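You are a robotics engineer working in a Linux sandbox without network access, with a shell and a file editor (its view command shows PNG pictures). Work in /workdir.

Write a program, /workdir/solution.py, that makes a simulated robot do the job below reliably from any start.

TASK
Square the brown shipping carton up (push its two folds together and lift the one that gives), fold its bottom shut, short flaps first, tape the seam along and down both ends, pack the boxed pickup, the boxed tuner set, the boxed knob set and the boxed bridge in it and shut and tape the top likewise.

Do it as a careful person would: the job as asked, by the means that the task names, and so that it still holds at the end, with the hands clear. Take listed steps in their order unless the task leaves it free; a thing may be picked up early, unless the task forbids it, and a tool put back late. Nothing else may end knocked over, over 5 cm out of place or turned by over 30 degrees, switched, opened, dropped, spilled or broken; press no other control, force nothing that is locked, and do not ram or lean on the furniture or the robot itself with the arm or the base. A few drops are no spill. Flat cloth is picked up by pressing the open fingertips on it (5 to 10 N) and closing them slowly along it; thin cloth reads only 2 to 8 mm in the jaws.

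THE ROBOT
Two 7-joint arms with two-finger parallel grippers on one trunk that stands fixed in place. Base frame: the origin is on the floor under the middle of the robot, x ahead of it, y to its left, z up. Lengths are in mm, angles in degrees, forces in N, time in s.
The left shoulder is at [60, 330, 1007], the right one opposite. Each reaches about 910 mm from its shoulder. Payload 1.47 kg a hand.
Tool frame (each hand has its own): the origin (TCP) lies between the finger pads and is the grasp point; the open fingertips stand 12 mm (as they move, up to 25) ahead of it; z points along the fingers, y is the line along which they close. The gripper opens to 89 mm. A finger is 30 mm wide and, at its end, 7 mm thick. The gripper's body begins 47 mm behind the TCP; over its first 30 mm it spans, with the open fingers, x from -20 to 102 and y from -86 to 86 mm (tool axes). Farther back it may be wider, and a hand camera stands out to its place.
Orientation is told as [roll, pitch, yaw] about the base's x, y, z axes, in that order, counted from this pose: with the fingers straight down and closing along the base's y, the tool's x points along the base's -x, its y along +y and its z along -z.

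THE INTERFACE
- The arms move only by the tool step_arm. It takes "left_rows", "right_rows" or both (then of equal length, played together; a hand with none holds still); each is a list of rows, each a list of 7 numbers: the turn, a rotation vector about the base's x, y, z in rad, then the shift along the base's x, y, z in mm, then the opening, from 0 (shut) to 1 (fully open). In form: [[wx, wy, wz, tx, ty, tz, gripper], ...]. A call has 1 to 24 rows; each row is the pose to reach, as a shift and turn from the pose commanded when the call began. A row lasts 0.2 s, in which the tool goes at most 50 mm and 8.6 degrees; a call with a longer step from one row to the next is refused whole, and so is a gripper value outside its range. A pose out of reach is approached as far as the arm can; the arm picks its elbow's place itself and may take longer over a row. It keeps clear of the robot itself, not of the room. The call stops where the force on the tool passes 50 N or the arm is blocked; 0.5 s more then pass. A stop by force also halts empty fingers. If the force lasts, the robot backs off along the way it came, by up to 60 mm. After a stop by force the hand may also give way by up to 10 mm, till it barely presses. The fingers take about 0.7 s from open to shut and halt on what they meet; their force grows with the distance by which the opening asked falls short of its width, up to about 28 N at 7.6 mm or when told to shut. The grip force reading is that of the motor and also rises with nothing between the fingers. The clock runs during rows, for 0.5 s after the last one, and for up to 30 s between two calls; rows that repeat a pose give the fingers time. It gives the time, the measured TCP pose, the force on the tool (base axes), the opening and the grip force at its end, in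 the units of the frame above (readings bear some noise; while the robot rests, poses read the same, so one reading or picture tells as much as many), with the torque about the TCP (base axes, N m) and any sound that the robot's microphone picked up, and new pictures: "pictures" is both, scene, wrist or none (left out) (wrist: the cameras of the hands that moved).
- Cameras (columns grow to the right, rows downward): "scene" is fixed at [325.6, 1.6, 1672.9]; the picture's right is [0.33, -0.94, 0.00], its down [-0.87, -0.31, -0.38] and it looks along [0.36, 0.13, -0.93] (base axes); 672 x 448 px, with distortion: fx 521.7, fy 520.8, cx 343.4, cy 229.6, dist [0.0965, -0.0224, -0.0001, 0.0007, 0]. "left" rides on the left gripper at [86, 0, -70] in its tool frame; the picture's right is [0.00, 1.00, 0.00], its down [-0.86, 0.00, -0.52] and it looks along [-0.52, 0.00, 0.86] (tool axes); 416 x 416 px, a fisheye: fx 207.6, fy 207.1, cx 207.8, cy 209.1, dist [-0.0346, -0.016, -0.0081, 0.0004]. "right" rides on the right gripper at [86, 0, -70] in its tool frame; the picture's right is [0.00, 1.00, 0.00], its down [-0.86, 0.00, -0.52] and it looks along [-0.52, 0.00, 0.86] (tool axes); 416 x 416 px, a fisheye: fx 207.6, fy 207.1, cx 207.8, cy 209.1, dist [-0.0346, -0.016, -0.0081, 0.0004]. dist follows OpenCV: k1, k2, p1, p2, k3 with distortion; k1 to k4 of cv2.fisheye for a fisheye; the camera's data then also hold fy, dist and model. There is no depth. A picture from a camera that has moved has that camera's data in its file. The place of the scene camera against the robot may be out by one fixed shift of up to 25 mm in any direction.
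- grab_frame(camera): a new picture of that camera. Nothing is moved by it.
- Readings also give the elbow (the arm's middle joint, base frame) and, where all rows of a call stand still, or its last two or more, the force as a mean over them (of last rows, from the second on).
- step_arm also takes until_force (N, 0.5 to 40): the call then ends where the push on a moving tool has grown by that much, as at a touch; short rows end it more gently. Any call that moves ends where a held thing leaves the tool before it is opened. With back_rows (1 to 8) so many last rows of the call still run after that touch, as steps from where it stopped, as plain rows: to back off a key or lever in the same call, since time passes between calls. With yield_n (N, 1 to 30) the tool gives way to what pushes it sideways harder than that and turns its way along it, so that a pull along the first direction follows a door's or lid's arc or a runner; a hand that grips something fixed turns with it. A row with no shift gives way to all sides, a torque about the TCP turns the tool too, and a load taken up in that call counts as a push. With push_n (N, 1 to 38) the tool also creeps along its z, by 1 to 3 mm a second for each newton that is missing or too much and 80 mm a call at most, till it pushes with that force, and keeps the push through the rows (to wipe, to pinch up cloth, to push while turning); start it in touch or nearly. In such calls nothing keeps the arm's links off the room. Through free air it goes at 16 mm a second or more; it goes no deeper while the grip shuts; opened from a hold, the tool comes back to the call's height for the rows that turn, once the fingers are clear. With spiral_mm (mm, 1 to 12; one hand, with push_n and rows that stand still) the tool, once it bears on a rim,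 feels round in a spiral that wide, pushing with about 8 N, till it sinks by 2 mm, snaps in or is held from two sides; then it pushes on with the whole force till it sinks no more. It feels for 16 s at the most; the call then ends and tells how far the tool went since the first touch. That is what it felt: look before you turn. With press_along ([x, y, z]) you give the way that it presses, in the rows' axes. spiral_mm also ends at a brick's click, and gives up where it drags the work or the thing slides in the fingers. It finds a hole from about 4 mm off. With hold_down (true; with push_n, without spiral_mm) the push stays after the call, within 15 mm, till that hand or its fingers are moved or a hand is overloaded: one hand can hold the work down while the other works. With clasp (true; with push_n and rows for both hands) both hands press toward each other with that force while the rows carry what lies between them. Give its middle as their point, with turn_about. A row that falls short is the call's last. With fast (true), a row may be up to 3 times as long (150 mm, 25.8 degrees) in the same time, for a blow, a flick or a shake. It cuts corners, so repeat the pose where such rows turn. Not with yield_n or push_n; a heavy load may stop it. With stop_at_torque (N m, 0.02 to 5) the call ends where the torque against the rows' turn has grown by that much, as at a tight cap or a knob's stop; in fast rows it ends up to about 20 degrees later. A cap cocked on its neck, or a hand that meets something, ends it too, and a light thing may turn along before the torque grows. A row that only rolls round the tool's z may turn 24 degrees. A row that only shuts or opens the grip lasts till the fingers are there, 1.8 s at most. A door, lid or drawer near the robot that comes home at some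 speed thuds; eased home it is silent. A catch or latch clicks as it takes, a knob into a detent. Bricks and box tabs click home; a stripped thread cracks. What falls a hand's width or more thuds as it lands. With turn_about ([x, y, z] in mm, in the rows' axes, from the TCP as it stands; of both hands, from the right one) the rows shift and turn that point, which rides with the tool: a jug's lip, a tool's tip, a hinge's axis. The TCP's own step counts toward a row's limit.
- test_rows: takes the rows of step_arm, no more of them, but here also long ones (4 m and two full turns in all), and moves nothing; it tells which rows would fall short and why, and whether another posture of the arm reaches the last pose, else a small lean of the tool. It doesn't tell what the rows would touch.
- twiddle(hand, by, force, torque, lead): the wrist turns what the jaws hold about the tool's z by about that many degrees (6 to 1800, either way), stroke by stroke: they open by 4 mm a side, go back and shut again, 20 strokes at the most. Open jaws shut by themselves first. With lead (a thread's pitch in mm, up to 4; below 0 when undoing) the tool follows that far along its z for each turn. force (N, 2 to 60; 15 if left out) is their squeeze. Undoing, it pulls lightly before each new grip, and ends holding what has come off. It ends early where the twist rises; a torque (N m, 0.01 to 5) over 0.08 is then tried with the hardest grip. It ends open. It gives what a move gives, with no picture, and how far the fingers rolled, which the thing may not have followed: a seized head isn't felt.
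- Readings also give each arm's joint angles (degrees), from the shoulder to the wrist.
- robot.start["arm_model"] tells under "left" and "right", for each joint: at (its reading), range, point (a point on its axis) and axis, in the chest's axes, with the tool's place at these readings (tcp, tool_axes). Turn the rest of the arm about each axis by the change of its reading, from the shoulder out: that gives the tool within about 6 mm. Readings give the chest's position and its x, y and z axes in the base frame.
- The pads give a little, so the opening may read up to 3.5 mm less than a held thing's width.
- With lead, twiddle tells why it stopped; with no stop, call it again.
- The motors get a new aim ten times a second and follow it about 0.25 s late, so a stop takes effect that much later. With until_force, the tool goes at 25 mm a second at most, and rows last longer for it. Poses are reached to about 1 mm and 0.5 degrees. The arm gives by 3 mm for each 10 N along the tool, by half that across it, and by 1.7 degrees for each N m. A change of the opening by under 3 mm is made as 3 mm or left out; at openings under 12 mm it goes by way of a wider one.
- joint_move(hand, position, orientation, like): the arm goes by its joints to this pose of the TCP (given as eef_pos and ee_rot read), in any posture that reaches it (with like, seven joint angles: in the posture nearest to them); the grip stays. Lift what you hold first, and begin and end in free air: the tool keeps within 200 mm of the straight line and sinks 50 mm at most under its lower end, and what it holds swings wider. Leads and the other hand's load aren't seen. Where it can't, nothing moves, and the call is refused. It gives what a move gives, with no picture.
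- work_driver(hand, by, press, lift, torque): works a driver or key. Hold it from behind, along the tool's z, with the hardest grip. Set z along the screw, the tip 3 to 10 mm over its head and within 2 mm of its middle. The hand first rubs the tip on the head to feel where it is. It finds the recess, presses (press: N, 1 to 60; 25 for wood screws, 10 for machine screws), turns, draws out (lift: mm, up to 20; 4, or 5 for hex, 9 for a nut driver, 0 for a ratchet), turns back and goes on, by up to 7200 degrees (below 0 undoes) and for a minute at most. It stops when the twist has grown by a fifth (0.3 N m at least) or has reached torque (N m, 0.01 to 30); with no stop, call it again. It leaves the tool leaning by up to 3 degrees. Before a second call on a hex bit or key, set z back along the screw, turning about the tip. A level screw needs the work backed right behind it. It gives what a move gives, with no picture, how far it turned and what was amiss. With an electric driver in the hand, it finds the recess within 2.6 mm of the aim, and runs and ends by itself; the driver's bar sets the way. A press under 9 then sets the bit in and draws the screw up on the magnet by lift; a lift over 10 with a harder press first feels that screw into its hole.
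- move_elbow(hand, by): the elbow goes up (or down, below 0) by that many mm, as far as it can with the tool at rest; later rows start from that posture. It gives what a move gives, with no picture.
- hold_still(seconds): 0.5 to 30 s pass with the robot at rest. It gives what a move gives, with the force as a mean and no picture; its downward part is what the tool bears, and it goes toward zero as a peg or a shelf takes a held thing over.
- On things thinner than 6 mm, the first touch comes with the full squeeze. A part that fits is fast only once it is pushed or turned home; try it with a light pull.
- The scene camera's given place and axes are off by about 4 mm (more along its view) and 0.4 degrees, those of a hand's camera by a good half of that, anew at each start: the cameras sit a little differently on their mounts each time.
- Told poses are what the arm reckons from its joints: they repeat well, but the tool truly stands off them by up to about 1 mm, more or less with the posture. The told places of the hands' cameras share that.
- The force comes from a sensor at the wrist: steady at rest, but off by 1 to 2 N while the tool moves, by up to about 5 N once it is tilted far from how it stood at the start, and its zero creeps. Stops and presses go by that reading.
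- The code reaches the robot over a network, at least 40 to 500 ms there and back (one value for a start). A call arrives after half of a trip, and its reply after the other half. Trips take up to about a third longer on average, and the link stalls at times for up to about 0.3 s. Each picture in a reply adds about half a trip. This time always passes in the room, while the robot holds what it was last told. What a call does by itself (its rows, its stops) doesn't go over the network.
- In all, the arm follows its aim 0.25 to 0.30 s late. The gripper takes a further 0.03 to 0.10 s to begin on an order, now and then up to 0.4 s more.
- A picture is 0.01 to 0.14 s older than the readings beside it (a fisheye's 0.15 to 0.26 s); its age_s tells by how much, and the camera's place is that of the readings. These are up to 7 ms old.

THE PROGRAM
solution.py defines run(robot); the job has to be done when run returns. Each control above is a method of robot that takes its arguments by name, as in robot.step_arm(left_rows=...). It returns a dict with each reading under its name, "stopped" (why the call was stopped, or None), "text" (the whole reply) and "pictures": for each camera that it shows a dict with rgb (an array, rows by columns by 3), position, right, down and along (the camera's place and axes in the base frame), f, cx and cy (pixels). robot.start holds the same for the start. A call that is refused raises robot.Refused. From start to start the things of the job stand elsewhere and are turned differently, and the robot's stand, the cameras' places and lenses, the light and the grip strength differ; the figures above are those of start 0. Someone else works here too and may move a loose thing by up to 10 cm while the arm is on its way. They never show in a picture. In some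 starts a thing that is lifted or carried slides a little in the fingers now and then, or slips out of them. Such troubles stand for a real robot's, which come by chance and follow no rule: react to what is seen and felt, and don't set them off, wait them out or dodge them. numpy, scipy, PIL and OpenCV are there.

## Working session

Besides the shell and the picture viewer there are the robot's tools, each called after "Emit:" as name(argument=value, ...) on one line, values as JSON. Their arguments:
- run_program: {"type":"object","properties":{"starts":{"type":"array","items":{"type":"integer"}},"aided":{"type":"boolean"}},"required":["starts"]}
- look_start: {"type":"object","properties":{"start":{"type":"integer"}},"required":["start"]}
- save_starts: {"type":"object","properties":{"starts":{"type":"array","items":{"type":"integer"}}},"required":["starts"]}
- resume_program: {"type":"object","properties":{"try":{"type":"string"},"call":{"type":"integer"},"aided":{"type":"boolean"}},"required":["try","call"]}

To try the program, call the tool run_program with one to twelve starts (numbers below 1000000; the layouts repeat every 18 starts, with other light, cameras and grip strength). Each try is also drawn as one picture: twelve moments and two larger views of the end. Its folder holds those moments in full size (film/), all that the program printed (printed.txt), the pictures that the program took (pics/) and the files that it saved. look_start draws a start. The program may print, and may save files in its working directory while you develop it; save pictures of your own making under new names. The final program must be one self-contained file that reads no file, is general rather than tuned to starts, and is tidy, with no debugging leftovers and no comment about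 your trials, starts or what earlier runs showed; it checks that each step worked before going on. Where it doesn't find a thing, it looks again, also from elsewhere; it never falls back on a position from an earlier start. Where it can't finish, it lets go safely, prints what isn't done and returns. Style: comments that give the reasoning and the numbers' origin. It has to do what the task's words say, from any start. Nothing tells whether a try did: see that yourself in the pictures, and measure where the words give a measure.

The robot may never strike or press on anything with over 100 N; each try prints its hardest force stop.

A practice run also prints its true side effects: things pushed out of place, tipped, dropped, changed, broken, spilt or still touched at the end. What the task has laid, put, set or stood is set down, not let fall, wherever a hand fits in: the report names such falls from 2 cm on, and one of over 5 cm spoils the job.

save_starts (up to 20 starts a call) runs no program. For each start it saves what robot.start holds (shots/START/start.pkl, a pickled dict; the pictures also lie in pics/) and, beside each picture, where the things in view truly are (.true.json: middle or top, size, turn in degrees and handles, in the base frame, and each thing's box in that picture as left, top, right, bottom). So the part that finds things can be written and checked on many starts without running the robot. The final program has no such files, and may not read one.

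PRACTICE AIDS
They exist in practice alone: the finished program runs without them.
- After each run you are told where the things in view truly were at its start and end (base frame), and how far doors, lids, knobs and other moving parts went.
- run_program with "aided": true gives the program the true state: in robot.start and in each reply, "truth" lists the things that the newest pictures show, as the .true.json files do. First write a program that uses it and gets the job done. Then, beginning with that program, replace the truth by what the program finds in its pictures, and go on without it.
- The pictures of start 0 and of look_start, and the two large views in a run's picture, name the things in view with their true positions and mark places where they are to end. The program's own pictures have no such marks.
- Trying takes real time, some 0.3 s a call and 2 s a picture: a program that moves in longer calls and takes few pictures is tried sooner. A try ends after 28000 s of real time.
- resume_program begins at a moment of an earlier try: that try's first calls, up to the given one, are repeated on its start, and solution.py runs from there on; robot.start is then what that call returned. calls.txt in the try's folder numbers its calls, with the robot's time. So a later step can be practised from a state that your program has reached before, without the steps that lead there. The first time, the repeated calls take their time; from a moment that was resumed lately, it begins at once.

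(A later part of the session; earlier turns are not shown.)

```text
truly, at the start (base frame, mm): boxed pickup middle [654.0, 246.0, 758.0], turned -99.0 degrees; brown shipping carton inside top [552.0, 77.0, 818.0], turned -107.0 degrees; boxed tuner set middle [807.0, 145.0, 757.0], turned -100.0 degrees; boxed knob set middle [790.0, 12.0, 755.0], turned 32.0 degrees; boxed bridge middle [810.0, -154.0, 754.0], turned 130.0 degrees; brown shipping carton left bottom flap middle [523.0, 118.0, 748.0], turned to 0.0 degrees (shut 90.0, open 0.0); brown shipping carton back bottom flap middle [465.0, -53.0, 751.0], turned to 0.0 degrees (shut 90.0, open 0.0); brown shipping carton front bottom flap middle [510.0, 91.0, 742.0], turned to 0.0 degrees (shut 90.0, open 0.0); brown shipping carton back wall middle [550.0, -79.0, 751.0], turned to 178.0 degrees (shut 90.0, open 0.0); brown shipping carton left wall middle [604.0, 93.0, 748.0], turned to 2.0 degrees (shut 90.0, open 0.0); red tape gun middle [607.0, -288.0, 769.0], turned -1.0 degrees; brown shipping carton back top flap middle [635.0, -105.0, 751.0], turned to 0.0 degrees (shut 90.0, open 0.0); brown shipping carton left top flap middle [685.0, 68.0, 748.0], turned to 0.0 degrees (shut 90.0, open 0.0)
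truly, at the end (base frame, mm): brown shipping carton middle [560.0, 104.0, 792.0], turned -8.0 degrees; brown shipping carton right top flap middle [620.0, 17.0, 839.0], turned to 89.8 degrees (shut 90.0, open 0.0); brown shipping carton back top flap middle [550.0, -11.0, 843.0], turned to 90.1 degrees (shut 90.0, open 0.0); brown shipping carton right wall middle [658.0, 13.0, 792.0], turned to 87.6 degrees (shut 90.0, open 0.0); brown shipping carton left top flap middle [484.0, 38.0, 839.0], turned to 89.8 degrees (shut 90.0, open 0.0); brown shipping carton left wall middle [446.0, 42.0, 792.0], turned to 87.6 degrees (shut 90.0, open 0.0); brown shipping carton front top flap middle [555.0, 66.0, 843.0], turned to 90.2 degrees (shut 90.0, open 0.0); brown shipping carton back wall middle [545.0, -49.0, 792.0], turned to 92.4 degrees (shut 90.0, open 0.0); red tape gun middle [607.0, -288.0, 769.0], turned -1.0 degrees; carton leaflet middle [1049.0, 59.0, 873.0], turned -90.0 degrees
truly, parts that move: brown shipping carton left bottom flap turns from 90 (shut) to 0 (open) degrees: 0 at the start, 0 to 123 on the way, 89.7 at the end; brown shipping carton back bottom flap turns from 90 (shut) to 0 (open) degrees: 0 at the start, -0.2 to 90.3 on the way, 90 at the end; brown shipping carton front bottom flap turns from 90 (shut) to 0 (open) degrees: 0 at the start, -0.3 to 90.3 on the way, 90 at the end; brown shipping carton back wall turns from 90 (shut) to 0 (open) degrees: 178 at the start, 45 to 178 on the way, 92.4 at the end; brown shipping carton left wall turns from 90 (shut) to 0 (open) degrees: 2 at the start, 2 to 135 on the way, 87.6 at the end; brown shipping carton back top flap turns from 90 (shut) to 0 (open) degrees: 0 at the start, -1.1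 to 90.1 on the way, 90.1 at the end; brown shipping carton left top flap turns from 90 (shut) to 0 (open) degrees: 0 at the start, 0 to 108.8 on the way, 89.8 at the end; brown shipping carton front top flap turns from 90 (shut) to 0 (open) degrees: 0 at the start, -0.6 to 90.2 on the way, 90.2 at the end
Trying to pack the knob set: the knob set left the left hand.
Trying to pack the knob set: the knob set left the left hand.
Trying to pack the knob set: the knob set left the left hand.

start 576: the program ran to its end; ended at 582 s after 342 calls; force stops 0; side effects: none; picture: runs/097_start576/film.png
truly, at the start (base frame, mm): brown shipping carton middle [615.0, 120.0, 742.0], turned -90.0 degrees; boxed pickup middle [758.0, 323.0, 758.0], turned 79.0 degrees; brown shipping carton inside top [570.0, 120.0, 818.0], turned -90.0 degrees; boxed tuner set middle [822.0, 186.0, 757.0], turned -99.0 degrees; boxed knob set middle [638.0, 279.0, 755.0], turned 81.0 degrees; boxed bridge middle [824.0, -74.0, 754.0], turned 12.0 degrees; brown shipping carton back bottom flap middle [526.0, -30.0, 751.0], turned to 0.0 degrees (shut 90.0, open 0.0); brown shipping carton left bottom flap middle [530.0, 150.0, 748.0], turned to 0.0 degrees (shut 90.0, open 0.0); brown shipping carton front bottom flap middle [526.0, 120.0, 742.0], turned to 0.0 degrees (shut 90.0, open 0.0); brown shipping carton back wall middle [615.0, -30.0, 751.0], turned to 178.0 degrees (shut 90.0, open 0.0); red tape gun middle [614.0, -232.0, 769.0], turned 0.0 degrees; brown shipping carton left wall middle [615.0, 150.0, 748.0], turned to 2.0 degrees (shut 90.0, open 0.0)
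truly, at the end (base frame, mm): brown shipping carton middle [545.0, 138.0, 848.0], turned -97.0 degrees; boxed pickup middle [758.0, 323.0, 758.0], turned 79.0 degrees; boxed tuner set middle [822.0, 186.0, 757.0], turned -99.0 degrees; boxed knob set middle [638.0, 279.0, 755.0], turned 81.0 degrees; boxed bridge middle [824.0, -74.0, 754.0], turned 12.0 degrees; brown shipping carton left top flap middle [621.0, 54.0, 955.0], turned to 0.4 degrees (shut 90.0, open 0.0); brown shipping carton left wall middle [537.0, 64.0, 955.0], turned to 88.7 degrees (shut 90.0, open 0.0); brown shipping carton left bottom flap middle [490.0, 69.0, 917.0], turned to 89.9 degrees (shut 90.0, open 0.0); brown shipping carton front top flap middle [633.0, 127.0, 848.0], turned to 0.6 degrees (shut 90.0, open 0.0); brown shipping carton front bottom flap middle [491.0, 106.0, 849.0], turned to 90.2 degrees (shut 90.0, open 0.0); brown shipping carton back top flap middle [616.0, -25.0, 849.0], turned to 0.2 degrees (shut 90.0, open 0.0); brown shipping carton back wall middle [528.0, -15.0, 849.0], turned to 91.3 degrees (shut 90.0, open 0.0); red tape gun middle [616.0, -232.0, 769.0], turned 0.0 degrees; brown shipping carton right top flap middle [621.0, 49.0, 742.0], turned to 0.3 degrees (shut 90.0, open 0.0); carton leaflet middle [1004.0, 30.0, 873.0], turned -90.0 degrees
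truly, parts that move: brown shipping carton back bottom flap turns from 90 (shut) to 0 (open) degrees: 0 at the start, 0 to 90.3 on the way, 90.2 at the end; brown shipping carton left bottom flap turns from 90 (shut) to 0 (open) degrees: 0 at the start, 0 to 123.9 on the way, 89.9 at the end; brown shipping carton front bottom flap turns from 90 (shut) to 0 (open) degrees: 0 at the start, 0 to 90.3 on the way, 90.2 at the end; brown shipping carton back wall turns from 90 (shut) to 0 (open) degrees: 178 at the start, 45 to 178 on the way, 91.3 at the end; brown shipping carton left wall turns from 90 (shut) to 0 (open) degrees: 2 at the start, 2 to 135 on the way, 88.7 at the end; brown shipping carton left top flap turns from 90 (shut) to 0 (open) degrees: 0 at the start, 0 to 0.4 on the way, 0.4 at the end; brown shipping carton front top flap turns from 90 (shut) to 0 (open) degrees: 0 at the start, 0 to 4.7 on the way, 0.6 at the end; brown shipping carton back top flap turns from 90 (shut) to 0 (open) degrees: 0 at the start, -0.6 to 2.4 on the way, 0.2 at the end
Trying to turn the carton over: the carton is not to be seen as it should stand.
Trying to turn the carton over: the carton is not to be seen as it should stand.
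Trying to turn the carton over: the carton is not to be seen as it should stand.
Trying to turn the carton over: the carton is not to be seen as it should stand.
Trying to turn the carton over: the carton is not to be seen as it should stand.
Trying to turn the carton over: the carton is not to be seen as it should stand.
Trying to turn the carton over: the carton is not to be seen as it should stand.
Trying to turn the carton over: the carton is not to be seen as it should stand.
Trying to turn the carton over: the carton is not to be seen as it should stand.
Trying to turn the carton over: the carton is not to be seen as it should stand.
Trying to turn the carton over: the carton is not to be seen as it should stand.
Trying to turn the carton over: the carton is not to be seen as it should stand.
Trying to turn the carton over: the carton is not to be seen as it should stand.
Trying to turn the carton over: the carton is not to be seen as it should stand.
Trying to turn the carton over: the carton is not to be seen as it should stand.
Stopped: eight tries to turn the carton over failed. Not done: turn the carton over; pack the pickup; pack the tuner set; pack the knob set; pack the bridge; fold the short top flaps; fold the long top flaps; tape the top; put the gun back.

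start 577: the program ran to its end; ended at 631 s after 351 calls; force stops 0; side effects: none; picture: runs/097_start577/film.png
truly, at the start (base frame, mm): boxed pickup middle [736.0, 195.0, 758.0], turned -135.0 degrees; brown shipping carton inside top [492.0, 23.0, 818.0], turned -114.0 degrees; boxed tuner set middle [604.0, 268.0, 757.0], turned -77.0 degrees; boxed knob set middle [732.0, 52.0, 755.0], turned 118.0 degrees; boxed bridge middle [710.0, -127.0, 754.0], turned -95.0 degrees; brown shipping carton left bottom flap middle [468.0, 67.0, 748.0], turned to 0.0 degrees (shut 90.0, open 0.0); brown shipping carton back wall middle [471.0, -132.0, 751.0], turned to 178.0 degrees (shut 90.0, open 0.0); brown shipping carton back bottom flap middle [390.0, -95.0, 751.0], turned to 0.0 degrees (shut 90.0, open 0.0); brown shipping carton front bottom flap middle [452.0, 42.0, 742.0], turned to 0.0 degrees (shut 90.0, open 0.0); brown shipping carton back top flap middle [552.0, -168.0, 751.0], turned to 0.0 degrees (shut 90.0, open 0.0); brown shipping carton left wall middle [545.0, 32.0, 748.0], turned to 2.0 degrees (shut 90.0, open 0.0); red tape gun middle [578.0, -278.0, 769.0], turned 1.0 degrees; brown shipping carton front top flap middle [614.0, -32.0, 742.0], turned to 0.0 degrees (shut 90.0, open 0.0); brown shipping carton left top flap middle [622.0, -3.0, 748.0], turned to 0.0 degrees (shut 90.0, open 0.0); wound copper coil middle [605.0, 450.0, 746.0], turned -90.0 degrees; flat ceramic magnet middle [655.0, 450.0, 743.0], turned -90.0 degrees
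truly, at the end (base frame, mm): brown shipping carton middle [507.0, 112.0, 792.0], turned -7.0 degrees; brown shipping carton right top flap middle [569.0, 26.0, 839.0], turned to 90.0 degrees (shut 90.0, open 0.0); brown shipping carton back top flap middle [500.0, -3.0, 843.0], turned to 90.3 degrees (shut 90.0, open 0.0); brown shipping carton right wall middle [607.0, 23.0, 792.0], turned to 87.5 degrees (shut 90.0, open 0.0); brown shipping carton left top flap middle [433.0, 45.0, 839.0], turned to 90.0 degrees (shut 90.0, open 0.0); brown shipping carton left wall middle [395.0, 48.0, 792.0], turned to 87.5 degrees (shut 90.0, open 0.0); brown shipping carton front top flap middle [503.0, 74.0, 843.0], turned to 90.3 degrees (shut 90.0, open 0.0); brown shipping carton back wall middle [495.0, -41.0, 792.0], turned to 92.5 degrees (shut 90.0, open 0.0); red tape gun middle [576.0, -276.0, 769.0], turned 1.0 degrees; carton leaflet middle [940.0, -26.0, 873.0], turned -86.0 degrees
truly, parts that move: brown shipping carton left bottom flap turns from 90 (shut) to 0 (open) degrees: 0 at the start, 0 to 125.6 on the way, 89.7 at the end; brown shipping carton back wall turns from 90 (shut) to 0 (open) degrees: 178 at the start, 45 to 178 on the way, 92.5 at the end; brown shipping carton back bottom flap turns from 90 (shut) to 0 (open) degrees: 0 at the start, -0.8 to 90.3 on the way, 90 at the end; brown shipping carton front bottom flap turns from 90 (shut) to 0 (open) degrees: 0 at the start, -1.8 to 90.3 on the way, 90 at the end; brown shipping carton back top flap turns from 90 (shut) to 0 (open) degrees: 0 at the start, -1 to 90.3 on the way, 90.3 at the end; brown shipping carton left wall turns from 90 (shut) to 0 (open) degrees: 2 at the start, 2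 to 135 on the way, 87.5 at the end; brown shipping carton front top flap turns from 90 (shut) to 0 (open) degrees: 0 at the start, -1 to 90.3 on the way, 90.3 at the end; brown shipping carton left top flap turns from 90 (shut) to 0 (open) degrees: 0 at the start, 0 to 109.1 on the way, 90 at the end

start 578: the program ran to its end; ended at 668 s after 350 calls; force stops 0; side effects: none; picture: runs/097_start578/film.png
truly, at the start (base frame, mm): boxed pickup middle [536.0, 107.0, 758.0], turned -160.0 degrees; brown shipping carton inside top [432.0, -124.0, 818.0], turned -82.0 degrees; boxed tuner set middle [686.0, 133.0, 757.0], turned -130.0 degrees; boxed knob set middle [726.0, -194.0, 755.0], turned 38.0 degrees; boxed bridge middle [756.0, -336.0, 754.0], turned -128.0 degrees; brown shipping carton back bottom flap middle [409.0, -279.0, 751.0], turned to 0.0 degrees (shut 90.0, open 0.0); brown shipping carton back wall middle [497.0, -266.0, 751.0], turned to 178.0 degrees (shut 90.0, open 0.0); red tape gun middle [528.0, -424.0, 769.0], turned -8.0 degrees; brown shipping carton back top flap middle [585.0, -254.0, 751.0], turned to 0.0 degrees (shut 90.0, open 0.0); brown shipping carton front bottom flap middle [388.0, -130.0, 742.0], turned to 0.0 degrees (shut 90.0, open 0.0); brown shipping carton left bottom flap middle [388.0, -100.0, 748.0], turned to 0.0 degrees (shut 90.0, open 0.0); brown shipping carton left wall middle [472.0, -88.0, 748.0], turned to 2.0 degrees (shut 90.0, open 0.0); brown shipping carton front top flap middle [564.0, -106.0, 742.0], turned to 0.0 degrees (shut 90.0, open 0.0); brown shipping carton left top flap middle [556.0, -76.0, 748.0], turned to 0.0 degrees (shut 90.0, open 0.0)
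truly, at the end (base frame, mm): brown shipping carton middle [510.0, 145.0, 792.0], turned -6.0 degrees; brown shipping carton right top flap middle [573.0, 60.0, 839.0], turned to 89.9 degrees (shut 90.0, open 0.0); brown shipping carton back top flap middle [503.0, 30.0, 843.0], turned to 90.1 degrees (shut 90.0, open 0.0); brown shipping carton right wall middle [611.0, 57.0, 792.0], turned to 87.6 degrees (shut 90.0, open 0.0); brown shipping carton left top flap middle [436.0, 78.0, 839.0], turned to 89.9 degrees (shut 90.0, open 0.0); brown shipping carton left wall middle [398.0, 80.0, 792.0], turned to 87.6 degrees (shut 90.0, open 0.0); brown shipping carton front top flap middle [506.0, 107.0, 843.0], turned to 90.2 degrees (shut 90.0, open 0.0); brown shipping carton back wall middle [499.0, -8.0, 792.0], turned to 92.4 degrees (shut 90.0, open 0.0); carton leaflet middle [951.0, -148.0, 873.0], turned -94.0 degrees; wound copper coil middle [605.0, 300.0, 746.0], turned -90.0 degrees; flat ceramic magnet middle [655.0, 300.0, 743.0], turned -90.0 degrees; steel pole piece middle [811.0, 252.0, 756.0], turned -90.0 degrees; steel pole piece middle [843.0, 252.0, 756.0], turned -90.0 degrees; steel pole piece middle [811.0, 284.0, 756.0], turned -90.0 degrees; steel pole piece middle [843.0, 284.0, 756.0], turned -90.0 degrees; steel pole piece middle [811.0, 316.0, 756.0], turned -90.0 degrees
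truly, parts that move: brown shipping carton back bottom flap turns from 90 (shut) to 0 (open) degrees: 0 at the start, -1.2 to 90.3 on the way, 90 at the end; brown shipping carton back wall turns from 90 (shut) to 0 (open) degrees: 178 at the start, 45 to 178 on the way, 92.4 at the end; brown shipping carton back top flap turns from 90 (shut) to 0 (open) degrees: 0 at the start, -0.9 to 90.2 on the way, 90.1 at the end; brown shipping carton front bottom flap turns from 90 (shut) to 0 (open) degrees: 0 at the start, -1.5 to 90.3 on the way, 90 at the end; brown shipping carton left bottom flap turns from 90 (shut) to 0 (open) degrees: 0 at the start, 0 to 125.2 on the way, 89.7 at the end; brown shipping carton left wall turns from 90 (shut) to 0 (open) degrees: 2 at the start, 2 to 135 on the way, 87.6 at the end; brown shipping carton front top flap turns from 90 (shut) to 0 (open) degrees: 0 at the start, -0.4 to 90.2 on the way, 90.2 at the end; brown shipping carton left top flap turns from 90 (shut) to 0 (open) degrees: 0 at the start, 0 to 109.4 on the way, 89.9 at the end

start 579: the program ran to its end; ended at 598 s after 347 calls; force stops 0; side effects: none; picture: runs/097_start579/film.png
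truly, at the start (base frame, mm): boxed pickup middle [625.0, 247.0, 758.0], turned -153.0 degrees; brown shipping carton inside top [365.0, 166.0, 818.0], turned -102.0 degrees; boxed tuner set middle [688.0, 113.0, 757.0], turned 88.0 degrees; boxed knob set middle [555.0, -66.0, 755.0], turned 111.0 degrees; boxed bridge middle [694.0, -188.0, 754.0], turned -118.0 degrees; red tape gun middle [396.0, -257.0, 769.0], turned -4.0 degrees; brown shipping carton back top flap middle [466.0, -7.0, 751.0], turned to 0.0 degrees (shut 90.0, open 0.0); brown shipping carton back wall middle [379.0, 11.0, 751.0], turned to 178.0 degrees (shut 90.0, open 0.0); brown shipping carton back bottom flap middle [292.0, 29.0, 751.0], turned to 0.0 degrees (shut 90.0, open 0.0); brown shipping carton left bottom flap middle [332.0, 204.0, 748.0], turned to 0.0 degrees (shut 90.0, open 0.0); brown shipping carton left wall middle [415.0, 187.0, 748.0], turned to 2.0 degrees (shut 90.0, open 0.0); brown shipping carton front bottom flap middle [322.0, 175.0, 742.0], turned to 0.0 degrees (shut 90.0, open 0.0); brown shipping carton left top flap middle [498.0, 170.0, 748.0], turned to 0.0 degrees (shut 90.0, open 0.0); brown shipping carton front top flap middle [496.0, 139.0, 742.0], turned to 0.0 degrees (shut 90.0, open 0.0); wound copper coil middle [505.0, 450.0, 746.0], turned -90.0 degrees; flat ceramic magnet middle [555.0, 450.0, 743.0], turned -90.0 degrees
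truly, at the end (base frame, mm): brown shipping carton middle [507.0, 147.0, 792.0], turned -7.0 degrees; brown shipping carton right top flap middle [570.0, 61.0, 839.0], turned to 89.8 degrees (shut 90.0, open 0.0); brown shipping carton back top flap middle [500.0, 32.0, 843.0], turned to 90.0 degrees (shut 90.0, open 0.0); brown shipping carton right wall middle [608.0, 58.0, 792.0], turned to 87.9 degrees (shut 90.0, open 0.0); brown shipping carton left top flap middle [433.0, 79.0, 839.0], turned to 89.8 degrees (shut 90.0, open 0.0); brown shipping carton left wall middle [395.0, 82.0, 792.0], turned to 87.9 degrees (shut 90.0, open 0.0); brown shipping carton front top flap middle [503.0, 109.0, 843.0], turned to 90.1 degrees (shut 90.0, open 0.0); brown shipping carton back wall middle [495.0, -6.0, 792.0], turned to 92.1 degrees (shut 90.0, open 0.0); carton leaflet middle [853.0, 94.0, 873.0], turned -90.0 degrees; red tape gun middle [394.0, -256.0, 769.0], turned -3.0 degrees
truly, parts that move: brown shipping carton back top flap turns from 90 (shut) to 0 (open) degrees: 0 at the start, -1.4 to 90 on the way, 90 at the end; brown shipping carton back wall turns from 90 (shut) to 0 (open) degrees: 178 at the start, 45 to 178 on the way, 92.1 at the end; brown shipping carton back bottom flap turns from 90 (shut) to 0 (open) degrees: 0 at the start, -0.4 to 90.3 on the way, 90 at the end; brown shipping carton left bottom flap turns from 90 (shut) to 0 (open) degrees: 0 at the start, 0 to 124 on the way, 89.7 at the end; brown shipping carton left wall turns from 90 (shut) to 0 (open) degrees: 2 at the start, 2 to 135 on the way, 87.9 at the end; brown shipping carton front bottom flap turns from 90 (shut) to 0 (open) degrees: 0 at the start, -0.3 to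 90.3 on the way, 90 at the end; brown shipping carton left top flap turns from 90 (shut) to 0 (open) degrees: 0 at the start, 0 to 108.7 on the way, 89.8 at the end; brown shipping carton front top flap turns from 90 (shut) to 0 (open) degrees: 0 at the start, -1.3 to 90.1 on the way, 90.1 at the end

start 580: the program ran to its end; ended at 692 s after 380 calls; force stops 0; side effects: none; picture: runs/097_start580/film.png
truly, at the start (base frame, mm): brown shipping carton middle [569.0, 23.0, 742.0], turned 98.0 degrees; boxed pickup middle [758.0, 165.0, 758.0], turned -164.0 degrees; brown shipping carton inside top [613.0, 30.0, 818.0], turned 98.0 degrees; boxed tuner set middle [781.0, -78.0, 757.0], turned -122.0 degrees; boxed knob set middle [564.0, -168.0, 755.0], turned 90.0 degrees; boxed bridge middle [670.0, -233.0, 754.0], turned -12.0 degrees; brown shipping carton back top flap middle [460.0, 159.0, 751.0], turned to 0.0 degrees (shut 90.0, open 0.0); brown shipping carton back wall middle [548.0, 172.0, 751.0], turned to 178.0 degrees (shut 90.0, open 0.0); brown shipping carton front top flap middle [481.0, 11.0, 742.0], turned to 0.0 degrees (shut 90.0, open 0.0); brown shipping carton left top flap middle [489.0, -19.0, 748.0], turned to 0.0 degrees (shut 90.0, open 0.0); brown shipping carton back bottom flap middle [636.0, 184.0, 751.0], turned to 0.0 degrees (shut 90.0, open 0.0); brown shipping carton left wall middle [573.0, -6.0, 748.0], turned to 2.0 degrees (shut 90.0, open 0.0); brown shipping carton front bottom flap middle [657.0, 36.0, 742.0], turned to 0.0 degrees (shut 90.0, open 0.0); brown shipping carton left bottom flap middle [657.0, 6.0, 748.0], turned to 0.0 degrees (shut 90.0, open 0.0); red tape gun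 middle [585.0, -388.0, 769.0], turned -4.0 degrees; wound copper coil middle [655.0, 350.0, 746.0], turned -90.0 degrees
truly, at the end (base frame, mm): brown shipping carton middle [494.0, -41.0, 792.0], turned 174.0 degrees; brown shipping carton left top flap middle [567.0, 26.0, 839.0], turned to 89.7 degrees (shut 90.0, open 0.0); brown shipping carton front top flap middle [498.0, -3.0, 843.0], turned to 90.0 degrees (shut 90.0, open 0.0); brown shipping carton left wall middle [605.0, 24.0, 792.0], turned to 87.5 degrees (shut 90.0, open 0.0); brown shipping carton right top flap middle [431.0, 45.0, 839.0], turned to 89.7 degrees (shut 90.0, open 0.0); brown shipping carton right wall middle [393.0, 47.0, 792.0], turned to 87.5 degrees (shut 90.0, open 0.0); brown shipping carton back top flap middle [500.0, 74.0, 843.0], turned to 90.0 degrees (shut 90.0, open 0.0); brown shipping carton back wall middle [505.0, 112.0, 792.0], turned to 92.5 degrees (shut 90.0, open 0.0); carton leaflet middle [965.0, -81.0, 873.0], turned -84.0 degrees; red tape gun middle [582.0, -386.0, 769.0], turned -4.0 degrees
truly, parts that move: brown shipping carton back top flap turns from 90 (shut) to 0 (open) degrees: 0 at the start, -1 to 90 on the way, 90 at the end; brown shipping carton back wall turns from 90 (shut) to 0 (open) degrees: 178 at the start, 45 to 178 on the way, 92.5 at the end; brown shipping carton front top flap turns from 90 (shut) to 0 (open) degrees: 0 at the start, -1.5 to 90.1 on the way, 90 at the end; brown shipping carton left top flap turns from 90 (shut) to 0 (open) degrees: 0 at the start, 0 to 110.4 on the way, 89.7 at the end; brown shipping carton back bottom flap turns from 90 (shut) to 0 (open) degrees: 0 at the start, -0.1 to 90.3 on the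 way, 90 at the end; brown shipping carton left wall turns from 90 (shut) to 0 (open) degrees: 2 at the start, 2 to 135 on the way, 87.5 at the end; brown shipping carton front bottom flap turns from 90 (shut) to 0 (open) degrees: 0 at the start, -0.1 to 90.3 on the way, 90 at the end; brown shipping carton left bottom flap turns from 90 (shut) to 0 (open) degrees: 0 at the start, 0 to 121.3 on the way, 89.7 at the end
```

```bash
cd /workdir && sed -n 1,520p solution.py
```

```text
"""Set up a shipping carton, tape its bottom, pack four boxes and tape its top.

Lengths are in mm, angles in degrees and forces in N, all in the base frame.
A carton's own axes are e (along the seam, away from the robot) and u (across
it, to the left). Sizes of the carton, the gun, the boxes and the hand were
measured on the things themselves; where they stand is always taken from
pictures.
"""
import contextlib
import itertools
import math
import re
from collections import namedtuple
from functools import partial

import cv2
import numpy as np
from scipy import ndimage
from scipy.spatial.transform import Rotation

X, Y, Z = np.eye(3)
HANDS = {'left': 1, 'right': -1}        # the side of the robot that each is on
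OTHER = {'left': 'right', 'right': 'left'}
TABLE = 740.0

# The carton. Flaps hinge on the middle of the 3.5 mm board.
BOARD = 3.5
HALF_LONG, HALF_WIDE, HALF_HIGH = 108.75, 78.25, 50.5   # outside of the walls
LONG_HINGE, LONG_RISE, LONG_FLAP = 76.5, 51.0, 75.0
SHORT_HINGE, SHORT_RISE, SHORT_FLAP = 107.0, 47.0, 77.0
LID = LONG_RISE + BOARD / 2             # middle of the walls to a shut end
ON_FLAPS = TABLE + LONG_RISE + LONG_FLAP    # height of that middle, bottom up
UPRIGHT = TABLE + LID                       # and standing on the taped bottom
FLOOR = TABLE + 7.5                         # two layers of flaps
FLAT_DEEP, FLAT_WIDE = 126.0, 180.0         # half sizes when it lies flat

# The boxes in the order of packing: size, and the end of the carton they go to.
# Two stacks of equal height (64 mm) leave the most room under the short flaps.
BOXES = {'pickup': ((90, 52, 36), -1), 'tuner set': ((100, 50, 34), 1),
         'knob set': ((75, 45, 30), 1), 'bridge': ((88, 48, 28), -1)}

# The gun, in the axes of the hand that holds it (x to its tip, y to the
# roller's side, z across it), from the grip just behind the roll.
GUN_HALF = 29.0
ROLLER, ROLLER_RADIUS = np.array([183.5, 33.5, 0.0]), 12.0
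ROLL, ROLL_RADIUS = np.array([79.5, -26.5, 0.0]), 55.0
HUB = ROLL - 25.5 * Z                   # the middle of the roll's face that the camera sees
HANDLE_END, HANDLE_HALF = -112.0, 12.0


class Trouble(Exception):
    """A step didn't work; the message says what was seen or felt."""


class FellShort(Trouble):
    """An arm didn't reach its pose, though nothing was in its way."""


class Unseen(Trouble):
    """The pictures don't show a thing."""


class Dropped(Trouble):
    """A held thing left the fingers."""

    def __init__(self, message, where):
        super().__init__(message)
        self.where = where


# ------------------------------------------------------------------ geometry

def sin(degrees):
    return math.sin(math.radians(degrees))


def cos(degrees):
    return math.cos(math.radians(degrees))


def wrap(degrees, period=360):
    return (degrees + period / 2) % period - period / 2


def bearing(v):
    return math.degrees(math.atan2(v[1], v[0]))


def norm(v):
    return float(np.linalg.norm(v))


def unit(v):
    return np.asarray(v, float) / norm(v)


def turn(axis, degrees):
    return Rotation.from_rotvec(unit(axis) * math.radians(degrees)).as_matrix()


def rotation_vector(R):
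    return Rotation.from_matrix(R).as_rotvec()


def axes(z, x):
    """The orientation with this z axis and its x as near to `x` as can be."""
    z = unit(z)
    x = unit(x - z * (x @ z))
    return np.column_stack([x, np.cross(z, x), z])


class Place:
    """Where a thing stands on the table: its middle and its turn about z."""

    def __init__(self, x, y, z, yaw):
        self.c, self.yaw = np.array([x, y, z], float), float(yaw)
        self.e = np.array([cos(yaw), sin(yaw), 0.0])
        self.u = np.cross(Z, self.e)
        self.R = np.column_stack([self.e, self.u, Z])

    def __repr__(self):
        return '(%.0f, %.0f) turned %.0f' % (*self.c[:2], self.yaw)

    def at(self, e=0.0, u=0.0, z=0.0):
        return self.c + self.R @ (e, u, z)

    def raised(self, z):
        return Place(*self.c[:2], z, self.yaw)

    def towards(self, other, share):
        return Place(*(self.c + share * (other.c - self.c)), self.yaw + share * (other.yaw - self.yaw))

    def off(self, other):
        """About how far its corners lie from those at the other place."""
        return norm((self.c - other.c)[:2]) + abs(wrap(self.yaw - other.yaw, 180))

    def corners(self, *half):
        return self.c + np.array(list(itertools.product(*((-h, h) for h in half)))) @ self.R.T

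    def gap(self, points, *half):
        """Least distance of the points from a block here (below 0: inside)."""
        over = np.abs((points - self.c) @ self.R)[:, :len(half)] - half
        outside = np.linalg.norm(np.maximum(over, 0), axis=1)
        return float((outside + np.minimum(over.max(axis=1), 0)).min())


class Box(Place):
    """One of the boxes as it rests: its size along e, u and z, and whether its printed top is up."""

    def __init__(self, name, size, printed, place):
        super().__init__(*place.c, place.yaw)
        self.name, self.size, self.printed = name, np.array(size, float), printed

    def at_place(self, place):
        return Box(self.name, self.size, self.printed, place)


# ------------------------------------------------------------------ the hand

Pose = namedtuple('Pose', 'p R grip', defaults=[None])     # grip None: as it is
JAWS = 89.0
PAD = 15.0      # half the width of a finger


def tip_length(grip):
    """The fingertips swing forward as the jaws close."""
    return float(np.interp(grip, [0, 0.35, 0.7, 1], [25, 24.5, 21.5, 12]))


def leaning(camera_side, lean=0.0, up=Z):
    """Fingers against `up`, the wrist leaning over to the camera's side."""
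    side = unit(camera_side)
    return axes(-cos(lean) * up - sin(lean) * side, side)


def tips(point, R, grip, edge=0.0):
    """The fingers' ends at `point`; `edge` picks a place across their width."""
    return Pose(point - R @ (edge, 0, tip_length(grip)), R, grip)


def touching(point, normal, R, grip):
    """The foremost edge of the fingers on the plane through `point`."""
    ahead = PAD * abs(normal @ R[:, 0]) + (JAWS / 2 * grip + 7) * abs(normal @ R[:, 1])
    return tips(point + ahead * normal, R, grip)


def shifted(pose, by, grip=None):
    return Pose(pose.p + by, pose.R, pose.grip if grip is None else grip)


def moved_with(pose, old, new):
    """A pose planned for a thing at `old`, for the same thing at `new`."""
    R = turn(Z, wrap(new.yaw - old.yaw, 180))
    return Pose(new.c + R @ (pose.p - old.c), R @ pose.R, pose.grip)


def hand_outline(pose):
    """Points on the outside of the hand and the wrist."""
    w = pose.grip * JAWS
    rings = [(15, w / 2 + 7, tip_length(pose.grip)), (15, w / 2 + 13, -15), (8, 52 + 0.42 * w, -50),
             (30, 54, -50), (34, 54, -105), (37, 54, -160), (42, 42, -205), (48, 48, -250)]
    points = [(i * x, j * y, z) for x, y, z in rings for i in (-1, 0, 1) for j in (-1, 0, 1)]
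    camera = itertools.product((75, 110), (-13, 13), (-63, -97))
    plug = itertools.product((-58,), (-15, 15), (-80, -118))
    return pose.p + np.array([*points, *camera, *plug]) @ pose.R.T


def from_shoulder(hand, point):
    return point - (60, 330 * HANDS[hand], 1007)


def stretch(hand, pose):
    """Distance from the shoulder to the wrist; the straight arm makes 649.

    The wrist lies 247 behind the TCP and 76 to the side, which the arm turns
    to the shoulder (both from the arm's model).
    """
    z = pose.R[:, 2]
    v = from_shoulder(hand, pose.p - 247 * z)
    return math.hypot(v @ z, norm(np.cross(v, z)) - 76)


def within_reach(hand, pose):
    """The pose, drawn towards the shoulder as far as the reach needs."""
    home = -unit(from_shoulder(hand, pose.p) * (1, 1, 0))
    while stretch(hand, pose) > 632:
        pose = shifted(pose, 5 * home)
    return pose


def posture(hand, pose):
    """The joint angles that give a pose with the elbow straight up.

    From the arm's model: upper arm and forearm are 297.7 and 351.2 long and
    cranked by 10.2 and 12.7 degrees. The side to which the wrist's offset points
    depends on the forearm's direction, so a few rounds are needed.
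    """
    side, x, z = HANDS[hand], pose.R[:, 0], pose.R[:, 2]
    flange = from_shoulder(hand, pose.p - 247 * z)
    forearm = unit(flange) - 0.7 * Z
    for _ in range(4):
        offset = unit(forearm - z * (forearm @ z))
        wrist = flange - 76 * offset
        reach, out = min(max(norm(wrist), 60), 648), unit(wrist * (1, 1, 0))
        at_shoulder, at_wrist = (math.degrees(math.acos((a * a + reach ** 2 - b * b) / (2 * a * reach)))
                                 for a, b in ((297.7, 351.2), (351.2, 297.7)))
        shoulder = bearing((wrist[2], wrist @ out)) - at_shoulder - 10.2
        elbow = at_shoulder + at_wrist + 22.9
        forearm = sin(shoulder + elbow) * out + cos(shoulder + elbow) * Z
    across = np.array([-out[1], out[0], 0])
    under = cos(shoulder + elbow) * out - sin(shoulder + elbow) * Z
    return [-side * bearing(out), shoulder, 0, elbow, -side * bearing((z @ under, z @ across)),
            math.degrees(math.acos(np.clip(forearm @ z, -1, 1))), side * bearing((x @ offset, pose.R[:, 1] @ offset))]


def strain(hand, pose):
    """Degrees by which a pose comes near the joints' limits or the wrist's singularity."""
    _, shoulder, _, elbow, roll, bend, spin = posture(hand, pose)
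    return sum(max(0, over) for over in (-50 - shoulder, elbow - 168, abs(roll) - 155, 16 - bend, abs(spin) - 160,
                                         (stretch(hand, pose) - 610) / 2))


def twist(hand, pose):
    """The camera's side seen from the shoulder: the last joint's angle (limit 175)."""
    return wrap(bearing(pose.R[:, 0]) - bearing(from_shoulder(hand, pose.p)))


class Arms:
    """Turns lists of poses into rows, and keeps track of what was commanded."""

    def __init__(self, robot):
        self.robot, self.now = robot, robot.start
        self.heard = ''
        self.holding = dict.fromkeys(HANDS)     # the name of what each hand holds,
        self.shut_to = dict.fromkeys(HANDS)     # and the width that it read
        self.clasping = False
        self.sent = {h: self.pose(h) for h in HANDS}
        self.aim = dict(self.sent)      # differs from `sent` only after a stop

    def pose(self, hand):
        turned = Rotation.from_euler('xyz', self.now[hand + '_ee_rot'], degrees=True).as_matrix()
        return Pose(np.array(self.now[hand + '_eef_pos'], float), turned @ np.diag([-1.0, 1.0, -1.0]),
                    min(1.0, self.width(hand) / JAWS))

    def force(self, hand):
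        return np.array(self.now[hand + '_ft_force'], float)

    def width(self, hand):
        return self.now[hand + '_grip_width']

    def _call(self, control, **args):
        try:
            self.now = control(**args)
        except self.robot.Refused as refusal:
            raise Trouble('refused: %s' % refusal) from refusal

    def _rows(self, ways, mm, degrees):
        """Even steps along the ways; both hands reach each of their poses together."""
        last = {h: self.sent[h] for h in ways}
        rows = []
        for i in range(max(map(len, ways.values()))):
            goal = {h: way[min(i, len(way) - 1)] for h, way in ways.items()}
            # No move opens a hand that holds something.
            goal = {h: Pose(g.p, g.R, last[h].grip if g.grip is None or self.holding[h] else g.grip) for h, g in goal.items()}
            spin = {h: rotation_vector(goal[h].R @ last[h].R.T) for h in ways}
            count = max(1, *(math.ceil(max(norm(goal[h].p - last[h].p) / mm,
                                           math.degrees(norm(spin[h])) / degrees)) for h in ways))
            for share in np.arange(1, count + 1) / count:
                rows.append({h: Pose(last[h].p + share * (goal[h].p - last[h].p),
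                                     Rotation.from_rotvec(share * spin[h]).as_matrix() @ last[h].R,
                                     goal[h].grip) for h in ways})
            last = goal
        return rows

    def _send(self, rows, until):
        args = {h + '_rows': [[*map(float, rotation_vector(row[h].R @ self.sent[h].R.T)),
                               *map(float, row[h].p - self.sent[h].p), float(row[h].grip)]
                              for row in rows] for h in rows[0]}
        if until:
            args['until_force'] = until
        before = {h: self.pose(h) for h in HANDS}
        self._call(self.robot.step_arm, **args)
        self.heard += ' '.join(re.findall(r'heard:.*', self.now['text']))
        stopped = self.now['stopped']
        row = re.search(r'row (\d+)', stopped or '')
        done = min(int(row.group(1)), len(rows)) if row else len(rows)
        for h, pose in rows[done - 1].items():
            self.sent[h] = self.aim[h] = pose
        if stopped:
            # A stop sets the command of both hands to where they then were.
            for h in HANDS:
                there = self.pose(h) if h in rows[0] else before[h]
                self.sent[h] = Pose(there.p, there.R, self.sent[h].grip)
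                if h in rows[0]:
                    self.aim[h] = self.sent[h]
        return stopped, done

    def move(self, mm=40, degrees=8, until=None, **ways):
        """Move the named hands through their poses, `mm` and `degrees` a row.

        With `until`, a push of that many N ends the move; tells if it did.
        """
        ways = {h: [way] if isinstance(way, Pose) else way for h, way in ways.items()}
        self.heard = ''
        # A hand that only lets go may stay where the thing held it, until it is next moved.
        moving = [h for h, way in ways.items() if any(norm(pose.p - self.sent[h].p) > 0.1 for pose in way)]
        rows = self._rows(ways, mm, degrees) if ways else []
        while rows:
            stopped, done = self._send(rows[:24], until)
            self._check_held(stopped or '')
            if stopped:
                self._restore([h for h in HANDS if h not in ways])
                if until and 'as was asked' in stopped:
                    return True
                if 'left the tool' not in stopped:
                    raise Trouble(stopped)
                # That stop also comes when an empty hand just ends a push.
                rows = self._rows({h: [row[h] for row in rows[done - 1:]] for h in ways}, max(mm, 10), degrees)
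            else:
                self._check_reached(moving)
                rows = rows[done:]
        return False

    def _restore(self, hands):
        """Give a hand that was bearing on something its push back after a stop."""
        for h in hands:
            if norm(self.aim[h].p - self.sent[h].p) > 1.5:
                self._send(self._rows({h: [self.aim[h]]}, 10, 4), None)

    def _check_held(self, stopped):
        for h, thing in self.holding.items():
            if thing and ('left the tool' in stopped and h + ' hand' in stopped or self.width(h) < self.shut_to[h] - 2.5):
                self.holding[h] = None
                raise Dropped('the %s left the %s hand' % (thing, h), self.pose(h).p)

    def _check_reached(self, hands):
        def short():        # an arm gives by 0.6 mm for each N at the most
            return [h for h in hands if norm(self.pose(h).p - self.sent[h].p) > 5 + 0.9 * norm(self.force(h))]

        if short():         # it may only be late
            self._send([{h: self.sent[h] for h in hands}], None)
        for h in short():
            self.sent[h] = self.aim[h] = self.pose(h)._replace(grip=self.sent[h].grip)
            raise FellShort('the %s hand fell short of its pose' % h)

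    def both(self, way, **options):
        """Move both hands alike; `way` gives the poses for side 1 (left) or -1."""
        return self.move(**{h: way(side) for h, side in HANDS.items()}, **options)

    def grip(self, hand, grip):
        self.move(**{hand: shifted(self.aim[hand], 0, grip)})
        self.shut_to[hand] = self.width(hand)

    def swing(self, hand, goal):
        """The way to `goal` within reach, turning the wrist round the side that its joint allows."""
        start, way = self.aim[hand], []
        turned = twist(hand, goal) - twist(hand, start)
        count = math.ceil(max(abs(turned) / 31, norm(goal.p - start.p) / 155))
        for share in np.arange(1, count) / max(count, 1):
            p = start.p + share * (goal.p - start.p)
            heading = twist(hand, start) + share * turned + bearing(from_shoulder(hand, p))
            z = start.R[:, 2] + share * (goal.R[:, 2] - start.R[:, 2])
            way.append(within_reach(hand, Pose(p, axes(z, turn(Z, heading) @ X), goal.grip)))
        return way + [goal]

    def lift_elbows(self):
        """Rows let an elbow drift outwards, which brings a leaning hand in line with its forearm. The tool stays at rest."""
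        for hand in HANDS:
            if abs(self.now[hand + '_joint angles'][2]) > 15:
                self._call(self.robot.move_elbow, hand=hand, by=200)

    def folded_over(self, hand):
        """Whether the wrist has passed through its straight posture and bends the wrong way."""
        return self.now[hand + '_joint angles'][5] < 0

    def reset_posture(self, hand):
        """Undo the drift of all joints. The tool strays meanwhile, so it has to be in free air."""
        pose = self.aim[hand]
        if np.abs(np.subtract(self.now[hand + '_joint angles'], posture(hand, pose))).max() > 25:
            self.joint_move(hand, pose)

    def joint_move(self, hand, pose):
        angles = Rotation.from_matrix(pose.R @ np.diag([-1.0, 1.0, -1.0])).as_euler('xyz', degrees=True)
        self._call(self.robot.joint_move, hand=hand, position=pose.p.tolist(), orientation=angles.tolist(),
                   like=[float(a) for a in posture(hand, pose)])
        self.sent[hand] = self.aim[hand] = self.pose(hand)._replace(grip=self.sent[hand].grip)


# ------------------------------------------------------------------ pictures

class View:
    """A picture from a hand's fisheye camera.

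    `hidden` holds groups of points; what lies behind any group reads NaN.
    """

    def __init__(self, picture, hidden=(), shift=0.0, cast=0.0):
        self.at = np.array(picture['position'], float) + shift
        self.R = np.column_stack([picture[axis] for axis in ('right', 'down', 'along')])
        self.focal = np.array([picture['f'], picture['fy']])
        self.middle = np.array([picture['cx'], picture['cy']])
        self.dist = [*picture['dist'][::-1], 1.0]
        # Brightness, warmth and greenness. As logarithms, light and shade change only the first.
        red, green, blue = np.log(np.asarray(picture['rgb'], np.float32) + 10).transpose(2, 0, 1)
        self.colours = np.dstack([(red + green + blue) / 3, red - blue, green - (red + blue) / 2]) - np.float32(cast)
        self.layers = {}
        free = cv2.circle(np.zeros(red.shape, np.uint8), tuple(map(int, self.middle)), len(red) // 2, 1, -1)
        for points in hidden:
            ahead = points[(points - self.at) @ self.R[:, 2] > 0]       # those behind would land all round the rim
            if len(ahead):
                cv2.fillConvexPoly(free, cv2.convexHull(self.pixels(ahead).astype(np.int32)), 0)
        self.hidden = cv2.erode(free, np.ones((5, 5), np.uint8)) == 0

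    def pixels(self, points):
        local = (points - self.at) @ self.R
        off_axis = np.hypot(local[..., 0], local[..., 1]) + 1e-9
        angle = np.minimum(np.arctan2(off_axis, local[..., 2]), 1.45)     # the lens's formula turns back beyond
        return local[..., :2] * (angle * np.polyval(self.dist, angle ** 2) / off_axis)[..., None] * self.focal + self.middle

    def read(self, pixels, blur=0.7):
        if blur not in self.layers:
            self.layers[blur] = cv2.GaussianBlur(self.colours, (0, 0), blur)
            self.layers[blur][self.hidden] = np.nan
        table = np.ascontiguousarray(pixels, np.float32).reshape(len(pixels), -1, 2)
        colours = cv2.remap(self.layers[blur], table, None, cv2.INTER_LINEAR, borderValue=(np.nan,) * 3)
        return colours.reshape(*pixels.shape[:-1], 3)

    def colour(self, points):
        return self.read(self.pixels(points))

    def contrast(self, strokes, step):
        """How clear an edge lies under each stroke (three points in a line), from 0 to 1.

        The picture is blurred to about `step` mm. Differences are averaged along a
        stroke with their sign, so that an edge counts and clutter cancels.
        """
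        size = step * self.focal[0] / norm(strokes.reshape(-1, 3).mean(axis=0) - self.at)
        blur = 3.0 if size > 5 else 1.5 if size > 2.2 else 0.7
        pixels = self.pixels(strokes)
        along = pixels[..., 2:, :] - pixels[..., :1, :]
        across = along[..., ::-1] * (1, -1) * (blur + 0.6) / (np.linalg.norm(along, axis=-1, keepdims=True) + 1e-6)
        change = (self.read(pixels + across, blur) - self.read(pixels - across, blur)).mean(axis=-2)
        strength = np.linalg.norm(change * (1, 1.5, 2.5), axis=-1)
        return strength / (strength + 0.3)

    def sees(self, strokes, panels=()):
        """Which strokes are in the picture and not behind a panel (a corner and two sides)."""
        shape, strokes = strokes.shape[:-2], strokes.reshape(-1, 3, 3)
        points = strokes[:, 1]
        seen = np.isfinite(self.colour(strokes)).all(axis=(1, 2))
        for corner, a, b in panels:
            start, way = (np.linalg.solve(np.column_stack([a, b, unit(np.cross(a, b))]), v.T)
                          for v in ((points - corner), (self.at - points)))
            share = -start[2] / (way[2] + 1e-9)
            hit = start[:2] + share * way[:2]
            seen &= ~((np.abs(start[2]) > 2.5) & (share > 0) & (share < 1) & (np.abs(hit - 0.5) < 0.49).all(axis=0))
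        return seen.reshape(shape)


def hand_parts(pose):
    """Points on the parts of a hand that its own camera sees."""
    w = pose.grip * JAWS / 2
    blocks = [((-30, -56, -100), (30, 56, -48))]
    for side in (1, -1):
        blocks += [((-15, side * w, -20), (15, side * (w + 11), tip_length(pose.grip))),
                   ((-10, side * w, -60), (10, side * (38 + w), -22))]
    return [pose.p + np.array(list(itertools.product(*np.linspace(*block, 5).T))) @ pose.R.T for block in blocks]


def line(a, b, length=18):
    """Strokes along a straight edge."""
    count = max(1, round(norm(np.subtract(b, a)) / length))
    return np.linspace(a, b, 6 * count + 1)[1::2].reshape(count, 3, 3)


def circle(middle, radius, count=16):
    """Strokes round a circle in the x-y plane."""
    angles = np.linspace(0, 2 * math.pi, 3 * count, endpoint=False)
    return (middle + radius * np.column_stack([np.cos(angles), np.sin(angles), 0 * angles])).reshape(count, 3, 3)
```

View /workdir/runs/097_start576/film.png

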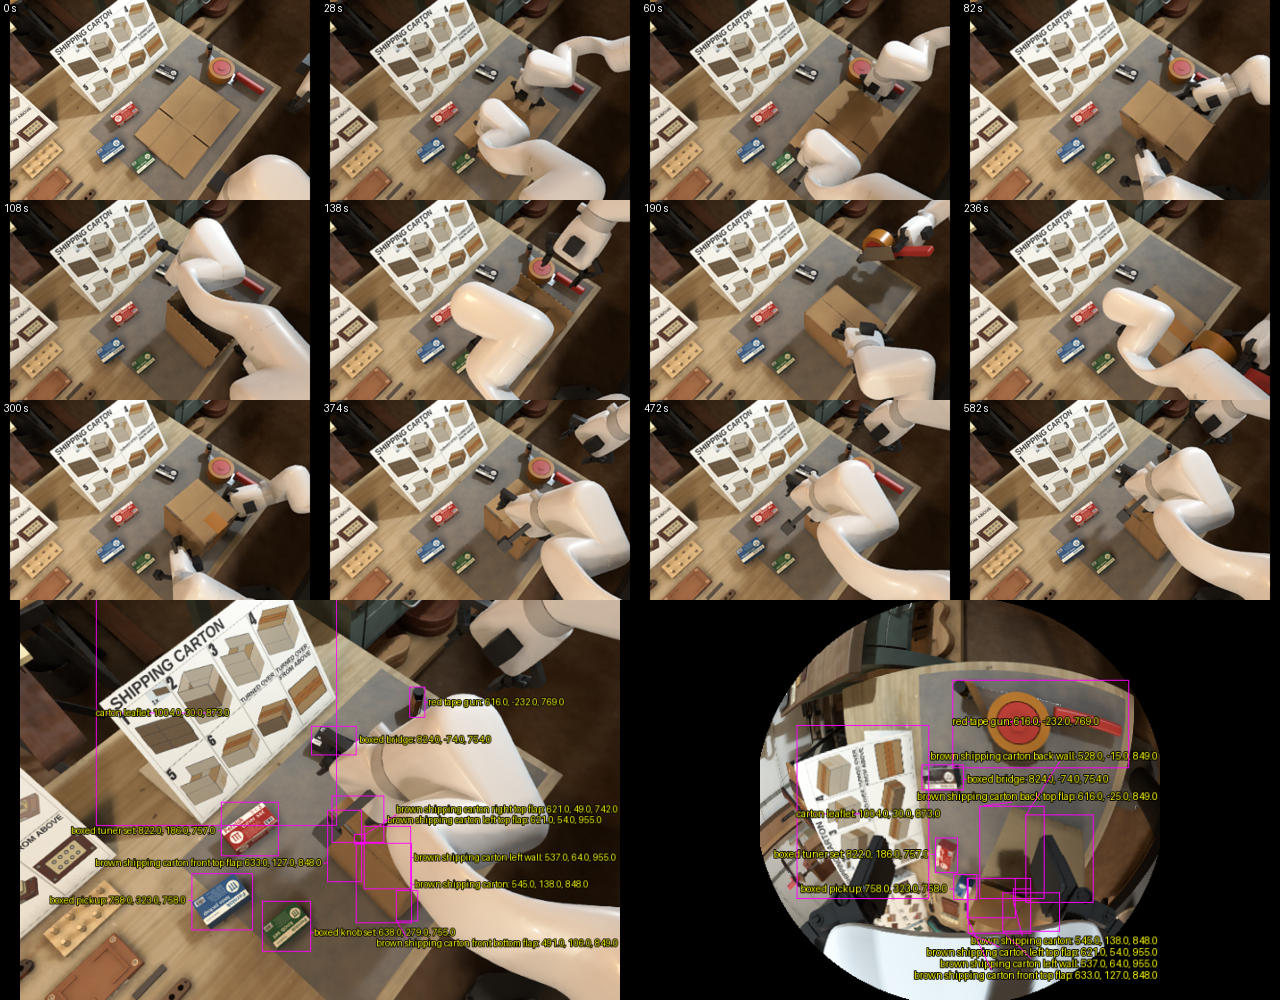

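```bash
cd /workdir && sed -n 175,260p runs/097_start576/calls.txt | cut -c1-220; ls runs/097_start576/film runs/097_start576/pics | head -150 | tr '\n' ' '
```

```text
175 337.6 s step_arm
176 337.9 s grab_frame
177 338.2 s grab_frame
178 340.3 s step_arm
179 340.5 s grab_frame
180 340.9 s grab_frame
181 346.1 s step_arm
182 346.3 s grab_frame
183 346.6 s grab_frame
184 349.6 s step_arm
185 349.9 s grab_frame
186 350.2 s grab_frame
187 353.4 s step_arm
188 353.7 s grab_frame
189 354.0 s grab_frame
190 356.1 s step_arm
191 356.3 s grab_frame
192 356.6 s grab_frame
193 361.5 s step_arm
194 361.7 s grab_frame
195 362.1 s grab_frame
196 365.1 s step_arm
197 365.3 s grab_frame
198 365.7 s grab_frame
199 367.4 s step_arm
200 367.7 s grab_frame
201 368.0 s grab_frame
202 373.9 s step_arm
203 375.3 s joint_move
204 375.5 s grab_frame
205 375.9 s grab_frame
206 381.1 s step_arm
207 382.8 s joint_move
208 384.3 s joint_move
209 384.5 s grab_frame
210 384.9 s grab_frame
211 390.0 s step_arm
212 390.2 s grab_frame
213 390.6 s grab_frame
214 394.4 s step_arm
215 394.7 s grab_frame
216 395.0 s grab_frame
217 397.0 s step_arm
218 397.2 s grab_frame
219 397.6 s grab_frame
220 403.3 s step_arm
221 403.5 s grab_frame
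222 403.9 s grab_frame
223 406.7 s step_arm
224 407.0 s grab_frame
225 407.3 s grab_frame
226 411.0 s step_arm
227 411.3 s grab_frame
228 411.7 s grab_frame
229 414.3 s step_arm
230 414.6 s grab_frame
231 414.9 s grab_frame
232 420.0 s step_arm
233 420.2 s grab_frame
234 420.6 s grab_frame
235 423.6 s step_arm
236 423.9 s grab_frame
237 424.2 s grab_frame
238 426.4 s step_arm
239 426.6 s grab_frame
240 427.0 s grab_frame
241 431.9 s step_arm
242 432.1 s grab_frame
243 432.4 s grab_frame
244 435.8 s step_arm
245 436.1 s grab_frame
246 436.4 s grab_frame
247 440.9 s step_arm
248 441.1 s grab_frame
249 441.4 s grab_frame
250 445.1 s step_arm
251 445.4 s grab_frame
252 445.7 s grab_frame
253 447.6 s step_arm
254 447.8 s grab_frame
255 448.1 s grab_frame
256 454.3 s step_arm
257 454.5 s grab_frame
258 454.9 s grab_frame
259 458.6 s step_arm
260 458.8 s grab_frame
runs/097_start576/film: 00_0s.png 01_28s.png 02_60s.png 03_82s.png 04_108s.png 05_138s.png 06_190s.png 07_236s.png 08_300s.png 09_374s.png 10_472s.png 11_582s.png  runs/097_start576/pics: 000_left.json 000_left.png 000_right.json 000_right.png 000_scene.json 000_scene.png 006_left.json 006_left.png 007_right.json 007_right.png 009_left.json 009_left.png 010_right.json 010_right.png 013_left.json 013_left.png 014_right.json 014_right.png 025_left.json 025_left.png 026_right.json 026_right.png 029_left.json 029_left.png 030_right.json 030_right.png 064_left.json 064_left.png 065_right.json 065_right.png 068_left.json 068_left.png 069_right.json 069_right.png 086_left.json 086_left.png 087_right.json 087_right.png 100_left.json 100_left.png 101_right.json 101_right.png 103_left.json 103_left.png 104_right.json 104_right.png 109_left.json 109_left.png 110_right.json 110_right.png 114_right.json 114_right.png 116_right.json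 116_right.png 122_right.json 122_right.png 124_right.json 124_right.png 126_right.json 126_right.png 132_right.json 132_right.png 156_right.json 156_right.png 161_right.json 161_right.png 164_left.json 164_left.png 165_right.json 165_right.png 167_right.json 167_right.png 169_left.json 169_left.png 172_left.json 172_left.png 173_right.json 173_right.png 190_left.json 190_left.png 191_right.json 191_right.png 193_left.json 193_left.png 194_right.json 194_right.png 197_left.json 197_left.png 198_right.json 198_right.png 200_left.json 200_left.png 201_right.json 201_right.png 204_left.json 204_left.png 205_right.json 205_right.png 208_left.json 208_left.png 209_right.json 209_right.png 211_left.json 211_left.png 212_right.json 212_right.png 214_left.json 214_left.png 215_right.json 215_right.png 217_left.json 217_left.png 218_right.json 218_right.png 220_left.json 220_left.png 221_right.json 221_right.png 224_left.json 224_left.png 225_right.json 225_right.png 227_left.json 227_left.png 228_right.json 228_right.png 230_left.json 230_left.png 231_right.json 231_right.png 233_left.json 233_left.png 234_right.json 234_right.png 236_left.json 
```

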